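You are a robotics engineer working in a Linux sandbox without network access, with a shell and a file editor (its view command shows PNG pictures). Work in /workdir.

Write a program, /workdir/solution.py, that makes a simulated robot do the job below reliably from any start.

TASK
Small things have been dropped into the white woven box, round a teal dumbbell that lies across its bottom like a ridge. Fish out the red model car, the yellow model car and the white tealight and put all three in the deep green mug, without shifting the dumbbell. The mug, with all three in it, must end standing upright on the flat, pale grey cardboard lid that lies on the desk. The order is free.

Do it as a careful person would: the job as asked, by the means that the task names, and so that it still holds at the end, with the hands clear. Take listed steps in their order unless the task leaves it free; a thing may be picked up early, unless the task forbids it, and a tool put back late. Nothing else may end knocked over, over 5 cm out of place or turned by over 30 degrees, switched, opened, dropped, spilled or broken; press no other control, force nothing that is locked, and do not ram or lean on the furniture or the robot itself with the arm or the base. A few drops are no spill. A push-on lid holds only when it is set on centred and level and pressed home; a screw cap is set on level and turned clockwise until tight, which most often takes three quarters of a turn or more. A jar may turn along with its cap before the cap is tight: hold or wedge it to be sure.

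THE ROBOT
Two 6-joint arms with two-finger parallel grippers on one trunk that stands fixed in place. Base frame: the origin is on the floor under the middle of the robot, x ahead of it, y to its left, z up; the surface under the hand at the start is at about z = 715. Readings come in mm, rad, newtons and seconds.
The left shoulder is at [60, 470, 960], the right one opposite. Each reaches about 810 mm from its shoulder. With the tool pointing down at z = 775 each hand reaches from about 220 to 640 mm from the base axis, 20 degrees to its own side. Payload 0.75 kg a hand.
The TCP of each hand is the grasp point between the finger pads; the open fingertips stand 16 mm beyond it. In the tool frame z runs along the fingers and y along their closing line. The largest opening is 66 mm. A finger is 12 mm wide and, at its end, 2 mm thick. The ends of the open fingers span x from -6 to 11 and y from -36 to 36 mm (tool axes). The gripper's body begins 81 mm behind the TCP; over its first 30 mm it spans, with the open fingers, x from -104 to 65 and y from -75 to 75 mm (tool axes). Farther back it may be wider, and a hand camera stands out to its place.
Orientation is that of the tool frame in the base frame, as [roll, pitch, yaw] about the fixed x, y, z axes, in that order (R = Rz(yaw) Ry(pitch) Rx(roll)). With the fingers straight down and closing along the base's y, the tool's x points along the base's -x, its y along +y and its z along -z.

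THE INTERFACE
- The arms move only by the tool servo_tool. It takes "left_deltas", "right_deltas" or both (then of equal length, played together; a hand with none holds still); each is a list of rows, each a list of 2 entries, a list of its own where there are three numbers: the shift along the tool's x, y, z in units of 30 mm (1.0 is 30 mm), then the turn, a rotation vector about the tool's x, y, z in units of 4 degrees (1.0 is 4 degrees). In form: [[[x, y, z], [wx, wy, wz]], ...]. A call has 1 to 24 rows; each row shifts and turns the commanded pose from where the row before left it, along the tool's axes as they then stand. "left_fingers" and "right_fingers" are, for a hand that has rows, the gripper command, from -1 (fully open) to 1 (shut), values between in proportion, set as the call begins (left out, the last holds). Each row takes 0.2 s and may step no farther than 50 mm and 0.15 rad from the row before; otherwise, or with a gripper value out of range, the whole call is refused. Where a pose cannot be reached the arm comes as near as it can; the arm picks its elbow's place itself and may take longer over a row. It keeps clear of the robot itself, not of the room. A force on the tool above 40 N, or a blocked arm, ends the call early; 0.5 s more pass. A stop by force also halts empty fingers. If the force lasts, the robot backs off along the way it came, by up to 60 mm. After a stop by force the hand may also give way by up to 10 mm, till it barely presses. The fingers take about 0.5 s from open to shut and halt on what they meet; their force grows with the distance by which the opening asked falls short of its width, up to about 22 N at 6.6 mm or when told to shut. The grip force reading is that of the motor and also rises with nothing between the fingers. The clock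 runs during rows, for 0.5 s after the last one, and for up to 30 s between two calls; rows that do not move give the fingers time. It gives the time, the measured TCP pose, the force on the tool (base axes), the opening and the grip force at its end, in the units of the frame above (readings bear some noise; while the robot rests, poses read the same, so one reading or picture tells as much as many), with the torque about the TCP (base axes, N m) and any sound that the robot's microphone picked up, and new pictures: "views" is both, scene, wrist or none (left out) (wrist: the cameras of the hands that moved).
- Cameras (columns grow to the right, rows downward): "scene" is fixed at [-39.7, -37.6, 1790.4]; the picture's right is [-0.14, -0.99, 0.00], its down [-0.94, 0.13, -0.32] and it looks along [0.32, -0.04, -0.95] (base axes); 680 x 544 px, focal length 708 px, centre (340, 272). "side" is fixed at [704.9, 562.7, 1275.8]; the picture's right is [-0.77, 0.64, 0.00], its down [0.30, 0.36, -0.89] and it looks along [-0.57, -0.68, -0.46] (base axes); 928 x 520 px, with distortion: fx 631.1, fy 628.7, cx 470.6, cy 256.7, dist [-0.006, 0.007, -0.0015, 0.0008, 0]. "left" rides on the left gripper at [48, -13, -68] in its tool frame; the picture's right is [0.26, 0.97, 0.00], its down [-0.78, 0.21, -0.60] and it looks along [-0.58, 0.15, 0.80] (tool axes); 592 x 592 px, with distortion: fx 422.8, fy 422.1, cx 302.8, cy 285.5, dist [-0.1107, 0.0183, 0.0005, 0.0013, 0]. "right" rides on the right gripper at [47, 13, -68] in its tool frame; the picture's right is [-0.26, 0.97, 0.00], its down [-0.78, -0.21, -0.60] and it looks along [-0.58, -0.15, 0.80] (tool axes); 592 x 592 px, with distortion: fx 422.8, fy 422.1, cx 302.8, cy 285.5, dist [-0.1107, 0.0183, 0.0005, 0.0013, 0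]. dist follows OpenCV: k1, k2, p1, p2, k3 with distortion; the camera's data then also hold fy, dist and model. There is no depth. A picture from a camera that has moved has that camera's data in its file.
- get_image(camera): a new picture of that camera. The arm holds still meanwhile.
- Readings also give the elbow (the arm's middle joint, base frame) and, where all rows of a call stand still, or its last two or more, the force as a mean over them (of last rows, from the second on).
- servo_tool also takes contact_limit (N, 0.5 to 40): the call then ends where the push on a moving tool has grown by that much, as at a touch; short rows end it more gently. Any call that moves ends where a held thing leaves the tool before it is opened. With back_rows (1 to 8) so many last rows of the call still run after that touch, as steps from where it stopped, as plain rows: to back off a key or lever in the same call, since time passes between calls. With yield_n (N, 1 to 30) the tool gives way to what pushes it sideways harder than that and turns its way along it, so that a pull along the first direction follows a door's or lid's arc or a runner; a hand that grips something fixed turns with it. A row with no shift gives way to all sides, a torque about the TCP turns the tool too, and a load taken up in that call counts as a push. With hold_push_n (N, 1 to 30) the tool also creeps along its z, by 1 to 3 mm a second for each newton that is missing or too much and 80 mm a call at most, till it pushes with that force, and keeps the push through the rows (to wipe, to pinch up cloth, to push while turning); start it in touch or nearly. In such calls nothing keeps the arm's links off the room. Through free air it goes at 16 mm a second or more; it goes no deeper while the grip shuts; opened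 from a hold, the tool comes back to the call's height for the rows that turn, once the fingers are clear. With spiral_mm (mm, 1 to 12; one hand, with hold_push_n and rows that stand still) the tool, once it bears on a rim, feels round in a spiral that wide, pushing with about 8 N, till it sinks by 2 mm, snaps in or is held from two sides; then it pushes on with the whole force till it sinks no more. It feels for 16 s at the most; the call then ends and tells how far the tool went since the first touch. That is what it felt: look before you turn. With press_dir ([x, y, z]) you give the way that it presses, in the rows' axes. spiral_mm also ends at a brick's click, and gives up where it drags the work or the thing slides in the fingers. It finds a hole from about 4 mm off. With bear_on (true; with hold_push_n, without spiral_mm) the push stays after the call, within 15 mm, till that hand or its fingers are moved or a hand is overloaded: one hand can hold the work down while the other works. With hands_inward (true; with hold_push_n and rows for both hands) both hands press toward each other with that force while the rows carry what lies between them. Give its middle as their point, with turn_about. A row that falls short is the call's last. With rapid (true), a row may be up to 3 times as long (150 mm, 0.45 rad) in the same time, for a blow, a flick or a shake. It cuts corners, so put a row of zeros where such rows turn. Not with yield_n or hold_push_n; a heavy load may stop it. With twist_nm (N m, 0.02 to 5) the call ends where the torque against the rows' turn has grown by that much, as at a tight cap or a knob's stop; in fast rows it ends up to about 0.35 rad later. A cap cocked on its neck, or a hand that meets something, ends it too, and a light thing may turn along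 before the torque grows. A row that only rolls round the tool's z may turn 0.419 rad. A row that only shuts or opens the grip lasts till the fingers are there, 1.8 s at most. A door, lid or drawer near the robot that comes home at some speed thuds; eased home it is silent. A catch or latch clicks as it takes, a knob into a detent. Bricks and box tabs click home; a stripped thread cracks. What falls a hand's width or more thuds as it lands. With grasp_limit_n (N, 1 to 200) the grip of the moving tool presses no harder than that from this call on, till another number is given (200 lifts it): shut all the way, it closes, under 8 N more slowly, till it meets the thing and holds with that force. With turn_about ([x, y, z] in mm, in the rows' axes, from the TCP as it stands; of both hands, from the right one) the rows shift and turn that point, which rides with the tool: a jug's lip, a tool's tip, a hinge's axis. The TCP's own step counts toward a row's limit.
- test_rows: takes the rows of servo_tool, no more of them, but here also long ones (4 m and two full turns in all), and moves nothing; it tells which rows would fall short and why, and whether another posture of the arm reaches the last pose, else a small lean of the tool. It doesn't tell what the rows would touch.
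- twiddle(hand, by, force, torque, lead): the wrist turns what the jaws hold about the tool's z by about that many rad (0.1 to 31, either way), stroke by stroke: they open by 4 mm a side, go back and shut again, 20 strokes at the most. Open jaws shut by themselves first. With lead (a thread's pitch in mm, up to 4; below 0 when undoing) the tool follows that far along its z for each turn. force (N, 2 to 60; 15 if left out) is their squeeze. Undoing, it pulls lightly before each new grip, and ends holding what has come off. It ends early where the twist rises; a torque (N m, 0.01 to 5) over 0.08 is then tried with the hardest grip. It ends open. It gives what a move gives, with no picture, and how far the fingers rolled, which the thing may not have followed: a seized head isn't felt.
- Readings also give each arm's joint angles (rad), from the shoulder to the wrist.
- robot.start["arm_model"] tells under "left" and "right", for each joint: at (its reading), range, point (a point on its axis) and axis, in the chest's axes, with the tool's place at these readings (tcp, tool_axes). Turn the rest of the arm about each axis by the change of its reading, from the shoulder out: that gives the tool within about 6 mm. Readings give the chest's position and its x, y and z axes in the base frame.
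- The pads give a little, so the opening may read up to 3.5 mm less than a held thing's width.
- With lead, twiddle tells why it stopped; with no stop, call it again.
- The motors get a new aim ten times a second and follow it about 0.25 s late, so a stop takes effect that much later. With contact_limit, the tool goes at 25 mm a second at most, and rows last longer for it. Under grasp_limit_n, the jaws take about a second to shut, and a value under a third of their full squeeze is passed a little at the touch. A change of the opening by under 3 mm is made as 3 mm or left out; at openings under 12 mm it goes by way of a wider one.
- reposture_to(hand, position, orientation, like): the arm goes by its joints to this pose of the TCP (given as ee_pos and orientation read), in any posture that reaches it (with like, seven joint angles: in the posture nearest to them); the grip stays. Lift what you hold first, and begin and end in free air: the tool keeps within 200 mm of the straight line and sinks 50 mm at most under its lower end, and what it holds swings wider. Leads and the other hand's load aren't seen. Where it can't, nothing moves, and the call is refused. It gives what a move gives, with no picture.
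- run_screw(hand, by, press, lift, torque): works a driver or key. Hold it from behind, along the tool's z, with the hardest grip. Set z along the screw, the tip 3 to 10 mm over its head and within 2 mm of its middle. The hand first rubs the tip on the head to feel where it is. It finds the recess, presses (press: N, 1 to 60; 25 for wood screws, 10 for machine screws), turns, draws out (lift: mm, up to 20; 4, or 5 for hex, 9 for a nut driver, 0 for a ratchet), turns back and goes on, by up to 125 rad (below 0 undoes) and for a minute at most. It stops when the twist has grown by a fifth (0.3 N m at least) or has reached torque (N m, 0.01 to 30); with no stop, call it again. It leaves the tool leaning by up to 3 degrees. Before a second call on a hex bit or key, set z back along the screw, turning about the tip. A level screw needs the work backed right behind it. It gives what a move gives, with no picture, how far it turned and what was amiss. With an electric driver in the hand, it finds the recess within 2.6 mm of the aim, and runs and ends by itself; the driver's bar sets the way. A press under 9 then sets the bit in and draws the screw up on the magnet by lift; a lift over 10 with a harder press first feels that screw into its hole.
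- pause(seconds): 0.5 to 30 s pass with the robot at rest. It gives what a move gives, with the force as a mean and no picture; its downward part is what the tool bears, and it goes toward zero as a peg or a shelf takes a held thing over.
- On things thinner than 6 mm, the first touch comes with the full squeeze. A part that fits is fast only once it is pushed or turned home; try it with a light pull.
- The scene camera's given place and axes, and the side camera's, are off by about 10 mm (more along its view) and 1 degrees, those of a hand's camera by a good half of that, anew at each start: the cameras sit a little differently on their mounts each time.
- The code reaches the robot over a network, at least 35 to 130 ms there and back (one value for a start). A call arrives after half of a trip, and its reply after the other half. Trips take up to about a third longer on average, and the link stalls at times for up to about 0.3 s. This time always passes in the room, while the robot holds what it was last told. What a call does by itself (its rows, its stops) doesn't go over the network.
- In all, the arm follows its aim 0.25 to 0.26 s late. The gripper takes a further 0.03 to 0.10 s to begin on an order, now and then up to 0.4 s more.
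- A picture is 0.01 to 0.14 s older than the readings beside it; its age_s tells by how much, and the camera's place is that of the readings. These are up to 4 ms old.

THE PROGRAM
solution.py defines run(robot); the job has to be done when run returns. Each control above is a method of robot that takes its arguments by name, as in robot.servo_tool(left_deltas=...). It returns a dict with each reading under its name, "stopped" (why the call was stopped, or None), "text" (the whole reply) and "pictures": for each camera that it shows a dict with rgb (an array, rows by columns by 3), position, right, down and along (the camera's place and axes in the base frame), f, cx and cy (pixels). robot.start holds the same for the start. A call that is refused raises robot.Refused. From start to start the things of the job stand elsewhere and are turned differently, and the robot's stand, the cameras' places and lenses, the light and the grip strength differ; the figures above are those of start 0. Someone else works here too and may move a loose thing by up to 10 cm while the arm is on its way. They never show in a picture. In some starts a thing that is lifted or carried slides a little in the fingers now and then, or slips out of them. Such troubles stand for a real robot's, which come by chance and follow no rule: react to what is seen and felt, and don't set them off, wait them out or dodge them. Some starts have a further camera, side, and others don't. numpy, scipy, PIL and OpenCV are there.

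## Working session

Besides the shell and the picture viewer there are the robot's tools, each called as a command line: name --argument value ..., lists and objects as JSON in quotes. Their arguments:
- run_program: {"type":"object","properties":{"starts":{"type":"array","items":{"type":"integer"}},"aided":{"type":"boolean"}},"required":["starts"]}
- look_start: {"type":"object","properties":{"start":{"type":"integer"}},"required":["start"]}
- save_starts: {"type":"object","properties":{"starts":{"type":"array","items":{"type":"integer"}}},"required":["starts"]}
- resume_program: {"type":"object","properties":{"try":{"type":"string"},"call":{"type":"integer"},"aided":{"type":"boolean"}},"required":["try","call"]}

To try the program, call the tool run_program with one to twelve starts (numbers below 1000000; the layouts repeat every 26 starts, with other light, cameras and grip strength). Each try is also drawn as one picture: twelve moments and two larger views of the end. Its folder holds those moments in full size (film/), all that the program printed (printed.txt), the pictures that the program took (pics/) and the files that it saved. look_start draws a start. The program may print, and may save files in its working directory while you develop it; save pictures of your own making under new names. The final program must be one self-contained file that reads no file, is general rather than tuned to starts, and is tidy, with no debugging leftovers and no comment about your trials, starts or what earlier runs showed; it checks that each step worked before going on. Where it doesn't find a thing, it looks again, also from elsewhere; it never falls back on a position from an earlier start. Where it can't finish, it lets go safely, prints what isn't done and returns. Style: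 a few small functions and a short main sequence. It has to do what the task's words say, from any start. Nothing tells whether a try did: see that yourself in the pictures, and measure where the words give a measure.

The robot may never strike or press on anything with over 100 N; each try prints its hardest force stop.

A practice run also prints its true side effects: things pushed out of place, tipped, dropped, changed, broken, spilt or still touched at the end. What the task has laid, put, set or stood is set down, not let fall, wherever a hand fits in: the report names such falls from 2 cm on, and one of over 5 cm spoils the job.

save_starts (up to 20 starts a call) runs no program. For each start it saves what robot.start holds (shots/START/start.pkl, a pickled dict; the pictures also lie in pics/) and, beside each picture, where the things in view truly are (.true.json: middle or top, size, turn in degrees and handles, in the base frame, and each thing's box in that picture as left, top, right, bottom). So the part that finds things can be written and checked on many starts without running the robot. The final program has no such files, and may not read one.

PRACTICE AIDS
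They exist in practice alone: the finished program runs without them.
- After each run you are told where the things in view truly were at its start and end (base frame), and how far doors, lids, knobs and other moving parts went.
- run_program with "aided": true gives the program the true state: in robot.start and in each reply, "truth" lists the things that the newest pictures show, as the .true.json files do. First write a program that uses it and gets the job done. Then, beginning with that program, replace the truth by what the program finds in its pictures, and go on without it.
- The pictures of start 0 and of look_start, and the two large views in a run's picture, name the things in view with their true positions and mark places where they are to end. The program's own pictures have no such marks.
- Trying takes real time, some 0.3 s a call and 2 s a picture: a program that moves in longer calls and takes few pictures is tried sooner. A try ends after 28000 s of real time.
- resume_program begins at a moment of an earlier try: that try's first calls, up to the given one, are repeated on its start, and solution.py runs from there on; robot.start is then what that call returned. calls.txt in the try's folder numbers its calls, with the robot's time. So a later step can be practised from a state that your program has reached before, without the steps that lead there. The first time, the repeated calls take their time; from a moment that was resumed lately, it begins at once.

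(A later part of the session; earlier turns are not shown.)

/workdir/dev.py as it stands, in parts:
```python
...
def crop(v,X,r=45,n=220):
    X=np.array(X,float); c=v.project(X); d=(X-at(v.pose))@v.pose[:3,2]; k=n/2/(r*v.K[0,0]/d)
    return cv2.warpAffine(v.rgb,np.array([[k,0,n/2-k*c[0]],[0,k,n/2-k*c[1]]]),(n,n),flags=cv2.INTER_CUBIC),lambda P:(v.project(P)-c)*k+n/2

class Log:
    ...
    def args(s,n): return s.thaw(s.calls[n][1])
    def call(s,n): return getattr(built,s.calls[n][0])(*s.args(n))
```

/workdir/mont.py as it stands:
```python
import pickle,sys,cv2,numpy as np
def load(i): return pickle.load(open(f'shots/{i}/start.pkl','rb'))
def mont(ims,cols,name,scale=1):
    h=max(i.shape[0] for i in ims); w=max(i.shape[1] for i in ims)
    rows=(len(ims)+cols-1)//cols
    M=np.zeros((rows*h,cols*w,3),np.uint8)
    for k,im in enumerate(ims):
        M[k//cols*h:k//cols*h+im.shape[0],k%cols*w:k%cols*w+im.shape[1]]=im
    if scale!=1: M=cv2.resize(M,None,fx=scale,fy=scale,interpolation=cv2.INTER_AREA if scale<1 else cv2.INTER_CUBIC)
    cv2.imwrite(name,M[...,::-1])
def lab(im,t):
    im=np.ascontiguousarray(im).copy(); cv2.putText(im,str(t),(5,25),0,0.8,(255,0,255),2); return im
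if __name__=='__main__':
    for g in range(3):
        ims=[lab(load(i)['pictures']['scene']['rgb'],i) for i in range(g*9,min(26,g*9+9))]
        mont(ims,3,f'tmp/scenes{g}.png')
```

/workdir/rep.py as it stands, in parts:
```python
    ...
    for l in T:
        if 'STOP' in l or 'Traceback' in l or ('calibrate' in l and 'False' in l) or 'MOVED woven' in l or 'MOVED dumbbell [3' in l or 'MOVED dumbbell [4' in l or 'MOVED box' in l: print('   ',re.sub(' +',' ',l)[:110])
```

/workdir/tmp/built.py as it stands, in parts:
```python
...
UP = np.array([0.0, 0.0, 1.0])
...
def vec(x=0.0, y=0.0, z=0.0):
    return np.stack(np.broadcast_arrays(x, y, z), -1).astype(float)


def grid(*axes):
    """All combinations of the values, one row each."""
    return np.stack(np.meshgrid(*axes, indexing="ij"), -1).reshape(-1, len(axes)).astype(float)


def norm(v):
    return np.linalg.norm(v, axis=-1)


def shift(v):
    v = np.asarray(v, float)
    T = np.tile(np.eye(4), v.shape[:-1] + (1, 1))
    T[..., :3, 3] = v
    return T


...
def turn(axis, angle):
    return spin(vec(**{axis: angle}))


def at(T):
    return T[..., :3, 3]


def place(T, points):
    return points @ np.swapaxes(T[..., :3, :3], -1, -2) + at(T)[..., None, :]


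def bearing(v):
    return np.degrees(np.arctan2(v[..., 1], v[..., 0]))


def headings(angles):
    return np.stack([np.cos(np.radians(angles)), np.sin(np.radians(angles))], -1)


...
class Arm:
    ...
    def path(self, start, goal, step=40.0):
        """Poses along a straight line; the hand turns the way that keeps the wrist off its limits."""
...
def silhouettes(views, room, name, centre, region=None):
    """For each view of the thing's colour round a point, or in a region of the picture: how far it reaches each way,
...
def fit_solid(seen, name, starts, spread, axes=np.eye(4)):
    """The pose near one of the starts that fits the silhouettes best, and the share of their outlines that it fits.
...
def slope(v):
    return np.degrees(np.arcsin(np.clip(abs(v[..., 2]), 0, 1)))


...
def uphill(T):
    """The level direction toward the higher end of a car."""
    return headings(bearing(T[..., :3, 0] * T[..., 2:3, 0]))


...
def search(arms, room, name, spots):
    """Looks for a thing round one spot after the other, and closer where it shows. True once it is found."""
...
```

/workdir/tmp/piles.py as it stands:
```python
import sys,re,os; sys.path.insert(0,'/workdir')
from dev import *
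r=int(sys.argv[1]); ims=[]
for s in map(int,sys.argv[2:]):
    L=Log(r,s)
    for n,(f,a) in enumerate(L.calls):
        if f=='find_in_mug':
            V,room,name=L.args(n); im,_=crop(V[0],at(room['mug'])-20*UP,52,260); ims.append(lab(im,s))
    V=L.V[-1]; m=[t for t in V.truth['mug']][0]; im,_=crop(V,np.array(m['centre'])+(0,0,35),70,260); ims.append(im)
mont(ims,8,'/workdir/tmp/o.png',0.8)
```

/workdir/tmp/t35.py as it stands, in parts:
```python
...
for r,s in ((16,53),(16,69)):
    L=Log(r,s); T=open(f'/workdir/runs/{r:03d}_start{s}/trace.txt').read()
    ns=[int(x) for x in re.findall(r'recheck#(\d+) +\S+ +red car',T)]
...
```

```bash
cd /workdir && python tmp/drops2.py 11 15 16 17 2>&1 | tail -90; python tmp/piles.py 17 104 105 107 109 110 113 114 116 117 118
```

```text
1 15 74 along -2.0 across -5.3 z  5 tilt 14 held [ 1.6  0.  10.8] -> z730 t0
1 16 53 along  2.1 across -0.4 z  9 tilt 20 held [2.1 0.  8.2] -> z730 t0
1 16 59 along -0.9 across  1.5 z 10 tilt 61 held [ 1.2  0.  11.2] -> z730 t0
1 16 69 along -3.1 across  3.9 z  8 tilt 13 held [ 2.8  0.  12.1] -> z730 t0
1 17 104 along  2.5 across -2.9 z  4 tilt 10 held [ 0.5  0.  13.8] -> z730 t0
1 17 107 along  0.9 across -2.6 z  8 tilt 22 held [ 0.3  0.  15.9] -> z730 t0
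1 17 109 along  2.8 across -3.1 z  3 tilt  2 held [ 1.1  0.  11.9] -> z730 t0
1 17 110 along  2.7 across  1.8 z 14 tilt 13 held [ 0.6  0.  12.2] -> z730 t0
1 17 113 along  6.6 across -3.1 z  7 tilt 11 held [-0.4  0.  11.5] -> z730 t0
1 17 114 along  0.1 across -4.6 z 20 tilt 31 held [ 3.9  0.  13.5] -> z730 t0
1 17 116 along  0.2 across -0.3 z  9 tilt 38 held [ 1.1  0.  12.6] -> z730 t0
1 17 117 along -0.6 across -4.7 z  8 tilt  5 held [ 2.9  0.  12.3] -> z730 t0
1 17 118 along  0.8 across -2.0 z  2 tilt  4 held [ 1.2  0.  15.5] -> z730 t0
1 16 57 along -0.2 across -0.9 z  2 tilt  8 held [2.5 0.  8.4] -> z741 t90
1 16 67 along -0.5 across -1.0 z  2 tilt 13 held [1.4 0.  6.3] -> z741 t90
1 17 105 along  0.8 across  0.7 z 14 tilt 19 held [ 1.4  0.  14.8] -> z741 t90
2 17 107 along -1.0 across -1.7 z 16 tilt 55 held [ 2.8 -0.2 12.4] -> z751 t16
2 15 74 along  1.4 across -1.3 z 10 tilt 64 held [ 6.9 -0.1 13.6] -> z752 t31
2 16 57 along -2.4 across  1.3 z 10 tilt 66 held [ 4.3  0.  13.9] -> z752 t76
2 16 59 along -5.8 across  1.4 z 18 tilt 64 held [ 4.2 -0.5  5.4] -> z752 t3
2 16 69 along -2.2 across -0.2 z 12 tilt 65 held [ 6.3 -0.7  7.8] -> z752 t36
2 17 104 along  0.5 across -0.8 z 17 tilt 60 held [ 2.5 -0.1  6.6] -> z752 t25
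2 17 109 along -1.6 across  1.3 z 11 tilt 61 held [ 3.4 -0.1  7.7] -> z752 t17
2 17 110 along  1.2 across  0.5 z 18 tilt 57 held [ 4.2 -0.   6.4] -> z752 t7
2 17 113 along  1.0 across  0.2 z  9 tilt 58 held [ 6.  -0.4  9.6] -> z752 t7
2 17 116 along  2.6 across -2.5 z 15 tilt 58 held [ 4.  -0.1  9.5] -> z752 t10
2 17 105 along -8.6 across -1.3 z 17 tilt 57 held [ 4.9 -0.1 11.7] -> z753 t90
2 17 117 along  3.7 across -0.8 z 18 tilt 59 held [ 3.4 -0.1  6.8] -> z757 t82
2 17 114 along -2.6 across -0.1 z 13 tilt 61 held [ 4.3 -0.4 10.4] -> z760 t19
2 16 53 along -2.3 across -1.9 z  9 tilt 59 held [ 5.1 -0.3  9.8] -> z767 t117
2 16 67 along -0.2 across -1.9 z  5 tilt 62 held [ 4.2  0.1 12.7] -> z770 t12
2 17 118 along  0.2 across -0.3 z  9 tilt 58 held [ 3.2  0.1 11.1] -> z770 t90
3 17 118 along  1.2 across -3.2 z 26 tilt 48 held [ 4.1 -0.4  7.3] -> z770 t90
3 17 117 along -1.8 across -1.7 z 12 tilt 57 held [ 6.1 -0.5  6.4] -> z771 t82
3 17 113 along  0.3 across  1.2 z  9 tilt 58 held [ 4.9 -0.4  7.5] -> z775 t0
3 16 59 along -4.5 across  0.5 z 20 tilt 62 held [ 5.  -0.4  5.8] -> z776 t10
3 17 107 along -1.6 across  1.1 z  9 tilt 63 held [ 2.  -0.3 15.7] -> z776 t10
3 17 109 along  1.8 across  1.1 z 11 tilt 59 held [ 5.2 -0.2  5.8] -> z776 t11
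3 17 104 along  0.8 across -5.7 z 22 tilt 56 held [ 7.1 -0.   6.1] -> z777 t17
3 15 74 along  1.0 across  1.5 z 14 tilt 58 held [ 3.7 -0.3  5.5] -> z780 t29
3 16 57 along -3.1 across  0.7 z 11 tilt 60 held [4.3 0.  8.9] -> z781 t30
3 17 114 along -2.1 across -0.5 z 12 tilt 57 held [ 5.3 -0.5  5.3] -> z784 t11
3 16 53 along  1.3 across -3.9 z 21 tilt 57 held [ 4.6 -0.3 10.8] -> z788 t78
3 16 67 along -1.9 across -0.6 z 14 tilt 55 held [ 5.3 -0.5  7.5] -> z793 t8
3 17 110 along  0.4 across  4.9 z 21 tilt 58 held [ 6.  -0.3  6.5] -> z795 t54
3 17 116 along  1.4 across  2.8 z 15 tilt 58 held [ 4.5 -0.4  8.4] -> z795 t54
3 17 105 along -0.2 across  5.1 z 25 tilt 56 held [ 4.7 -0.2 10. ] -> z812 t37
```

View /workdir/tmp/o.png

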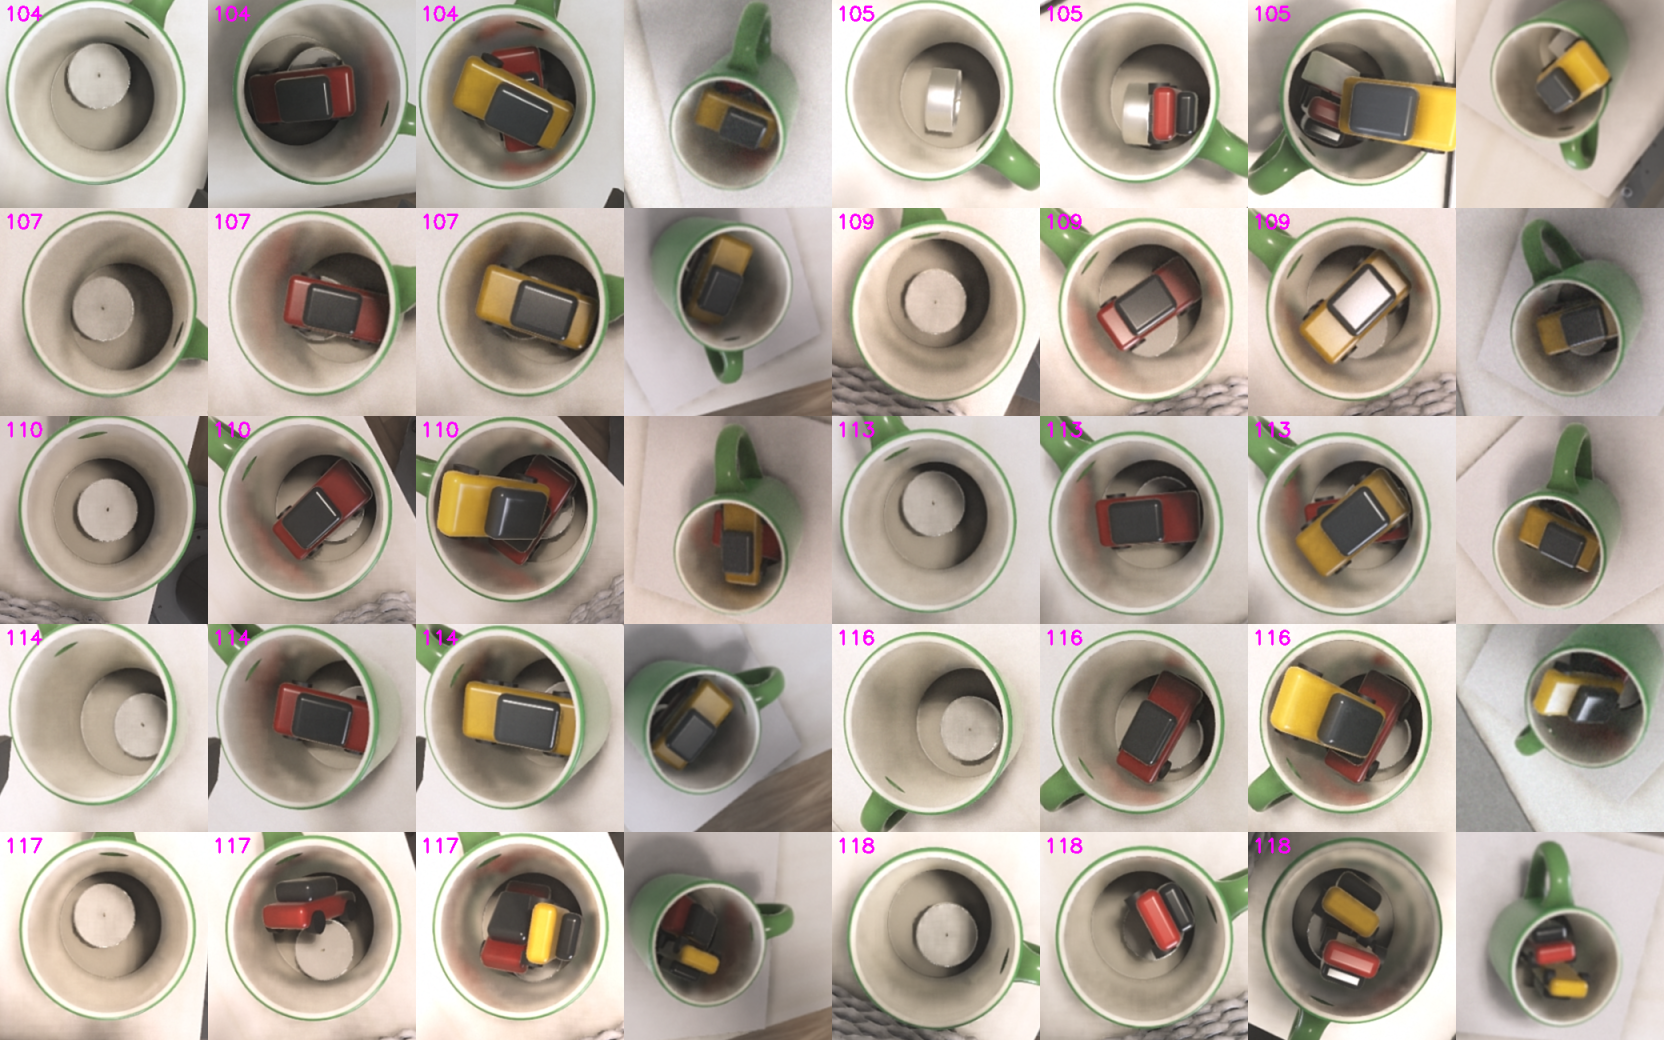

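```bash
cd /workdir && cat > tmp/inmug.py <<'EOF'
import sys,re,os; sys.path.insert(0,'/workdir')
from dev import *
def new(views, room, name):
    rim = at(room["mug"])
    seen = silhouettes(views, room, name, rim - 35 * UP)
    if not seen: return None,0
    starts = shift(rim - vec(z=(5, 25, 45, 60)))[:, None, None, None] @ turn("z", np.arange(0, 360, 30))[:, None, None] @ turn("y", (15, 40, 65, 90))[:, None] @ turn("x", (0, 90))
    return fit_solid(seen, name, starts.reshape(-1, 4, 4), (10, 10, 25, 15, 15, 40))
ims=[]
for r in map(int,sys.argv[1:]):
  for d in sorted(glob.glob('/workdir/runs/%03d_start*'%r)):
    if not os.path.exists(d+'/log.pkl'): continue
    s=int(d.split('start')[1]); L=Log(r,s)
    for n,(f,a) in enumerate(L.calls):
        if f=='find_in_mug':
            V,room,name=L.args(n)
            if name=='tealight': continue
            m=V[0].truth['mug'][0]; c=np.array(m['centre'])+vec(*(-19*headings(m['yaw'])),48)
            cars=[t for t in V[0].truth.get('model car',[]) if norm(np.array(t['centre'])[:2]-c[:2])<45]
            old=L.call(n); t0=time.time(); T,sc=new(V,room,name)
            if T is None: print(r,s,name,None); continue
            f=lambda T: 'None' if T is None else '%s sl%2.0f up%4.0f'%(at(T)-at(room['mug']),slope(T[:3,0]),bearing(uphill(T)))
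            print(r,s,name[:3],'old',f(old),'| new',f(T),'%.2f %.1fs'%(sc,time.time()-t0),'| true',*['%s y%.0f t%.0f'%(np.array(t['centre'])-c,t['yaw'],t['tilt']) for t in cars])
            for v in V[:2]:
                im,pr=crop(v,at(room['mug'])-20*UP,52,200)
                P=pr(place(T,grid((-31,31),(-14,14),(-5,5)))).astype(int)
                for i in range(8):
                    for j in range(i):
                        if bin(i^j).count('1')==1: cv2.line(im,tuple(map(int,P[i])),tuple(map(int,P[j])),(0,0,255),1)
                ims.append(lab(im,s))
mont(ims,10,'/workdir/tmp/o.png',0.9)
EOF
python tmp/inmug.py 16 17
```

```text
16 53 yel old [ -6.5   3.7 -40.8] sl61 up 104 | new [ -7.3   3.9 -40.7] sl62 up 101 0.81 0.1s | true [-10.3  10.9 -43. ] y101 t117
16 53 red old [ 1.9 -5.2 -1.3] sl22 up-146 | new [ 10.3  -7.3 -25.1] sl43 up  61 0.86 0.2s | true [ -6.3  11.9 -46. ] y109 t127 [  3.7  -2.1 -22. ] y-118 t78
16 57 red old [  1.    1.  -65.2] sl44 up -15 | new [  0.6   0.5 -59.5] sl49 up  -7 0.70 0.3s | true [ -0.1   5.2 -58. ] y174 t76
16 57 yel old [  3.1  -0.8 -42.3] sl47 up   9 | new [  3.5  -0.7 -45.4] sl44 up   9 0.64 0.2s | true [ -3.1  -3.8 -29. ] y12 t30 [ -0.1   4.2 -58. ] y174 t75
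16 59 red old [  0.7  -0.9 -57.6] sl12 up 113 | new [  0.5  -1.3 -60. ] sl 9 up 113 0.71 0.2s | true [  0.8   1.  -58. ] y115 t3
16 59 yel old [ -0.5  -0.9 -37.1] sl11 up -60 | new [ -0.4  -1.1 -37. ] sl10 up -60 0.87 0.2s | true [ -0.2   2.  -34. ] y-59 t10 [  0.8   2.  -58. ] y116 t5
16 67 red old [ -0.5   0.8 -45. ] sl11 up-156 | new [ -0.6   0.8 -45.3] sl10 up-156 0.90 0.2s | true [  1.9   0.6 -40. ] y-156 t12
16 67 yel old [  1.3  -1.1 -20.5] sl 9 up-152 | new [  1.6  -1.3 -21.3] sl 8 up-152 0.66 0.2s | true [  1.9  -1.4 -17. ] y-151 t8 [  1.9   0.6 -41. ] y-155 t13
16 69 yel old [ -0.2  -0.1 -63. ] sl34 up -41 | new [ -0.2  -0.1 -62.9] sl35 up -41 0.81 0.3s | true [  0.   6. -58.] y-42 t36
17 104 red old [  1.9  -1.6 -34.2] sl30 up  92 | new [  2.5  -2.6 -59.8] sl35 up -89 0.73 0.4s | true [ -2.5   2.1 -58. ] y90 t25
17 104 yel old [  5.  -0. -32.] sl12 up -30 | new [  5.5  -0.1 -31.8] sl10 up -30 0.87 0.2s | true [  0.5   2.1 -33. ] y-29 t17 [ -1.5   1.1 -58. ] y92 t22
17 105 red old [ -1.6   4.9 -58.2] sl78 up 131 | new [ -3.5   7.1 -55.7] sl87 up 118 0.73 0.3s | true [-11.1  15.1 -57. ] y-33 t90
17 105 yellow car None
17 107 red old [ -4.2   0.1 -61.9] sl22 up -33 | new [ -4.5   0.1 -62. ] sl21 up -33 0.89 0.1s | true [ -1.9   1.  -59. ] y148 t16
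17 107 yel old [ -4.5  -1.1 -35.4] sl11 up -33 | new [ -4.7  -1.3 -35.7] sl11 up -33 0.89 0.1s | true [ -2.9  -1.  -34. ] y-32 t10 [ -2.9   1.  -59. ] y148 t17
17 109 red old [ -0.8   0.5 -57.5] sl31 up  12 | new [ -1.2   0.4 -54. ] sl35 up  11 0.88 0.1s | true [ -1.1  -1.8 -58. ] y-168 t17
17 109 yel old [ -0.8   0.  -34.5] sl19 up  18 | new [ -0.5   0.1 -35.8] sl17 up  18 0.78 0.1s | true [ -0.1  -1.8 -34. ] y19 t11 [ -0.1  -1.8 -58. ] y-167 t17
17 110 red old [  2.4  -2.5 -64.4] sl16 up-171 | new [  2.6  -2.7 -65.4] sl15 up-171 0.90 0.1s | true [  1.1  -0.6 -58. ] y-170 t7
17 110 yel old [ 1.9 -4.6  0.5] sl16 up -57 | new [  4.8 -15.7 -17.3] sl56 up -49 0.46 0.1s | true [  2.1  -6.6 -15. ] y-54 t54 [  1.1  -0.6 -59. ] y-170 t7
17 113 red old [  1.1   1.5 -57.1] sl16 up -14 | new [  5.3   2.  -61. ] sl14 up 165 0.88 0.2s | true [  1.   -1.2 -58. ] y166 t7
17 113 yel old [  3.6   2.2 -27.5] sl20 up  15 | new [  4.4   3.  -29. ] sl14 up  16 0.87 0.1s | true [  1.   -0.2 -35. ] y15 t0 [  1.   -1.2 -59. ] y166 t7
17 114 red old [ -0.8  -3.6 -52.9] sl21 up -55 | new [ -0.8  -3.9 -53.5] sl20 up -55 0.88 0.1s | true [ -0.7   0.  -50. ] y124 t19
17 114 yel old [ -0.9  -4.2 -27.2] sl13 up -58 | new [ -0.9  -4.7 -27.6] sl11 up -58 0.85 0.1s | true [ -0.7  -1.  -26. ] y-58 t11 [ -0.7   0.  -51. ] y123 t18
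17 116 red old [  3.2   1.8 -64.7] sl17 up-145 | new [  3.6   1.9 -64.8] sl17 up-145 0.82 0.1s | true [  1.6  -0.  -58. ] y-142 t10
17 116 yel old [ 6.  -7.3 -9.3] sl51 up -51 | new [  7.1  -9.1 -14.6] sl50 up -50 0.59 0.2s | true [  4.6  -4.  -15. ] y-48 t54 [  1.6  -0.  -58. ] y-142 t10
17 117 red old [  0.9  -5.1 -51.8] sl46 up -15 | new [  0.  -14.1 -54.8] sl68 up -11 0.68 0.2s | true [ -2.3 -18.  -53. ] y176 t82
17 117 yel old [ -4.1   1.  -35.7] sl72 up 152 | new [-10.7   3.6 -34.2] sl86 up  31 0.73 0.2s | true [-15.3  10.  -39. ] y-40 t82 [  2.7 -10.  -57. ] y-136 t43
17 118 red old [ -4.2  -2.1 -34.8] sl74 up-149 | new [-11.   -4.1 -31.4] sl82 up -19 0.75 0.2s | true [-15.9  -7.7 -40. ] y40 t90
17 118 yel old [  5.9   3.9 -36.6] sl78 up  36 | new [ 10.7   3.5 -33.9] sl80 up 115 0.75 0.2s | true [ 13.1   5.3 -40. ] y9 t90 [-14.9  -5.7 -40. ] y110 t90
```

View /workdir/tmp/o.png

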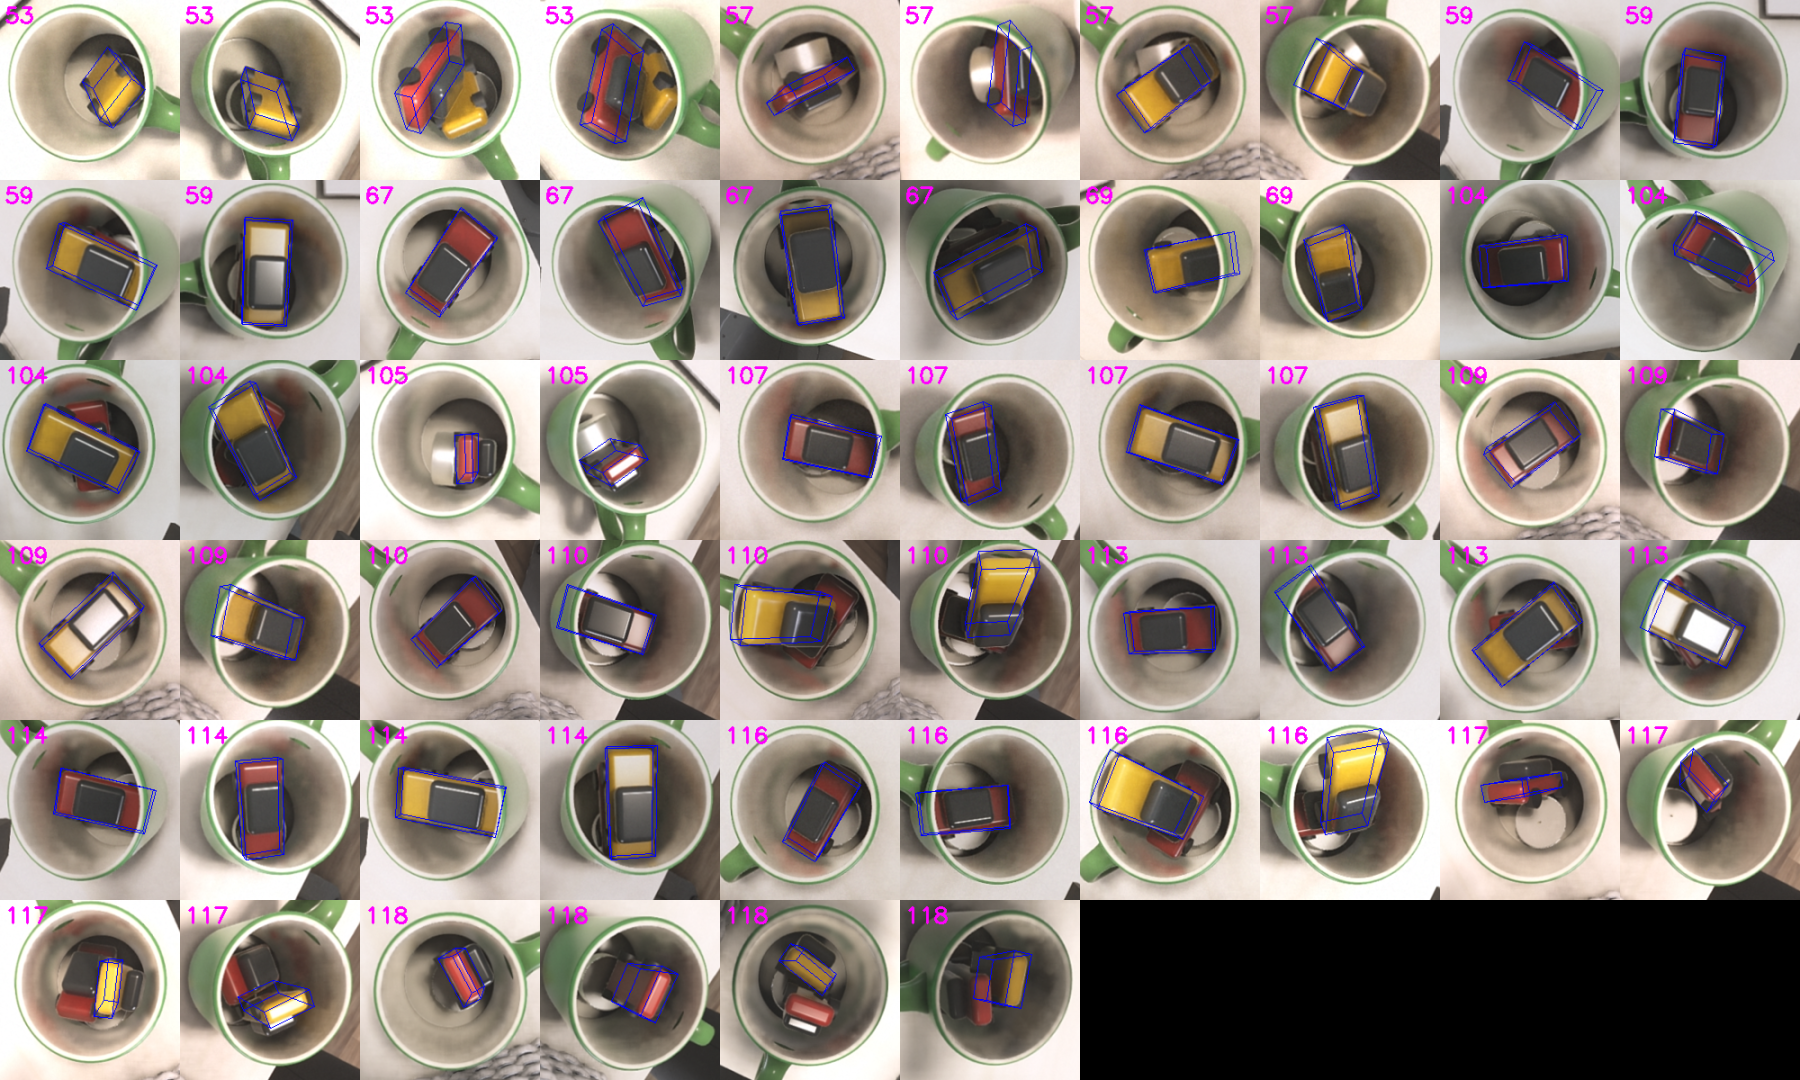

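```bash
cd /workdir && for s in 104 105 107 109 110 113 114 116 117 118; do echo "== $s"; grep -A9 "> pick" runs/017_start$s/trace.txt | grep "> pick\|recheck\|grip 0" | sed -e 's/  */ /g' -e 's/\. / /g' | sed -e 's/recheck#[0-9]* v[0-9]* //' -e 's/ t0 sx0//g' | cut -c1-118 | paste - - - | awk -F'\t' '{print $1; print "      ", $2, "|", $3}' | cut -c1-200 | head -0; done; cat > tmp/depth.py <<'EOF'
import sys,re,os; sys.path.insert(0,'/workdir')
from dev import *
for r in map(int,sys.argv[1:]):
  for d in sorted(glob.glob('/workdir/runs/%03d_start*'%r)):
    T=open(d+'/trace.txt').read().splitlines(); s=d.split('start')[1]
    for i,l in enumerate(T):
        if '> pick' in l:
            blk=[]
            for m in T[i+1:]:
                if '< pick' in m: break
                blk.append(m)
            g=[m for m in blk if 'grip 0 ' in m]; rc=[m for m in blk if 'recheck' in m]
            if not g: continue
            num=lambda t:[float(x) for x in re.findall(r'-?\d+\.?\d*',t)]
            name=re.search(r'(tealight|red car|yellow car)',l).group(1); P=num(l[l.index('<'):]); G=num(g[0][g[0].index('->'):]); R=num(rc[0][rc[0].index('->'):])
            lean=np.hypot(P[4],P[5]); tip=G[3]-16.5*np.cos(np.radians(lean))-5.5*np.sin(np.radians(lean))
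            moved=[m for m in T[i:i+60] if 'MOVED woven' in m]
            print(s,name[:3],'lean %2.0f thing z %.1f plan z %.1f got %.1f tip %.1f lag %s w %.1f'%(lean,R[2],P[2],G[3],tip-723,np.array(G[4:7]),G[0]),'BOX' if moved else '')
EOF
python tmp/depth.py 17
```

```text
== 104
== 105
== 107
== 109
== 110
== 113
== 114
== 116
== 117
== 118
104 tea lean 13 thing z 732.8 plan z 744.3 got 746.4 tip 6.1 lag [ 0.8  2.5 -7.4] w 37.8 
104 red lean 20 thing z 736.1 plan z 744.1 got 745.1 tip 4.7 lag [ 0.2  1.6 -7. ] w 27.9 BOX
104 yel lean 17 thing z 735.0 plan z 741.5 got 741.3 tip 0.9 lag [-0.4  5.1 -7.4] w 27.0 BOX
105 tea lean 15 thing z 728.7 plan z 744.3 got 742.8 tip 2.4 lag [-0.8  0.3 -5. ] w 37.3 
105 red lean 17 thing z 728.8 plan z 742.5 got 740.3 tip -0.1 lag [-0.7 -0.4 -4.8] w 27.8 
105 yel lean 17 thing z 729.2 plan z 740.5 got 740.1 tip -0.3 lag [-1.   0.5 -5.5] w 26.9 
107 tea lean 12 thing z 731.2 plan z 743.5 got 746.6 tip 6.3 lag [ 0.3  2.1 -5.7] w 37.3 
107 red lean 19 thing z 734.3 plan z 743.9 got 742.1 tip 1.7 lag [ 0.3  1.7 -5.9] w 27.8 
107 red lean 16 thing z 734.0 plan z 744.8 got 746.5 tip 6.1 lag [ 0.   0.7 -6.1] w 27.6 
107 yel lean 17 thing z 733.5 plan z 740.8 got 738.4 tip -2.0 lag [ 0.2  1.6 -4.6] w 26.9 
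109 tea lean 11 thing z 730.5 plan z 743.7 got 741.6 tip 1.4 lag [-1.4  1.6 -4.1] w 37.5 
109 red lean 20 thing z 733.6 plan z 743.6 got 741.9 tip 1.5 lag [-0.4  1.5 -4.8] w 27.4 
109 yel lean 16 thing z 732.0 plan z 740.8 got 738.8 tip -1.6 lag [-0.7  2.9 -4. ] w 26.7 
110 tea lean 13 thing z 731.1 plan z 744.0 got 742.4 tip 2.1 lag [ 0.2  1.6 -6.8] w 37.7 
110 red lean 18 thing z 734.7 plan z 743.4 got 743.5 tip 3.1 lag [-2.6  1.3 -6.3] w 27.4 
110 red lean 22 thing z 734.8 plan z 743.3 got 741.1 tip 0.8 lag [-1.7  2.  -7.1] w 27.4 
110 yel lean 16 thing z 733.9 plan z 741.1 got 739.0 tip -1.4 lag [ 0.5 -0.9 -6.3] w 27.0 
113 tea lean 10 thing z 730.8 plan z 743.6 got 742.0 tip 1.8 lag [-1.6  2.6 -3.7] w 37.5 
113 red lean 20 thing z 733.8 plan z 744.1 got 743.0 tip 2.6 lag [-3.1  3.  -6.5] w 28.3 
113 yel lean 16 thing z 731.8 plan z 740.5 got 739.7 tip -0.7 lag [-1.   2.4 -3.6] w 26.9 
114 tea lean 13 thing z 729.1 plan z 744.2 got 741.3 tip 1.0 lag [-0.5  4.8 -8.4] w 38.1 
114 red lean 19 thing z 732.3 plan z 743.7 got 742.5 tip 2.1 lag [-1.8  5.  -8.5] w 28.2 
114 yel lean 14 thing z 731.3 plan z 740.3 got 737.7 tip -2.6 lag [ 3.3 -1.8  2.7] w 26.9 
116 tea lean 12 thing z 731.4 plan z 744.0 got 743.0 tip 2.7 lag [-1.3  1.7 -7.3] w 37.4 
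116 red lean 20 thing z 734.5 plan z 745.0 got 742.8 tip 2.4 lag [-1.3  3.3 -6.9] w 28.4 
116 yel lean 17 thing z 734.7 plan z 741.4 got 740.2 tip -0.2 lag [-0.2  1.5 -5.2] w 26.8 
116 yel lean 14 thing z 734.5 plan z 741.9 got 743.0 tip 2.7 lag [-0.9  0.5 -5. ] w 27.5 
117 tea lean 14 thing z 730.9 plan z 743.9 got 742.0 tip 1.7 lag [-0.6  0.5 -6.2] w 37.8 
117 red lean 17 thing z 732.8 plan z 743.5 got 741.3 tip 0.9 lag [-0.4  0.7 -5.2] w 27.2 
117 yel lean 16 thing z 732.6 plan z 740.1 got 738.1 tip -2.3 lag [-1.8  4.3 -7.7] w 26.9 
118 tea lean 16 thing z 731.9 plan z 745.4 got 746.4 tip 6.0 lag [ -2.3   5.1 -10. ] w 38.2 
118 red lean 20 thing z 737.2 plan z 744.9 got 745.8 tip 5.4 lag [-1.1  2.3 -6.7] w 28.1 
118 yel lean 17 thing z 736.7 plan z 742.4 got 742.7 tip 2.3 lag [-0.6  2.4 -6. ] w 26.9 
```

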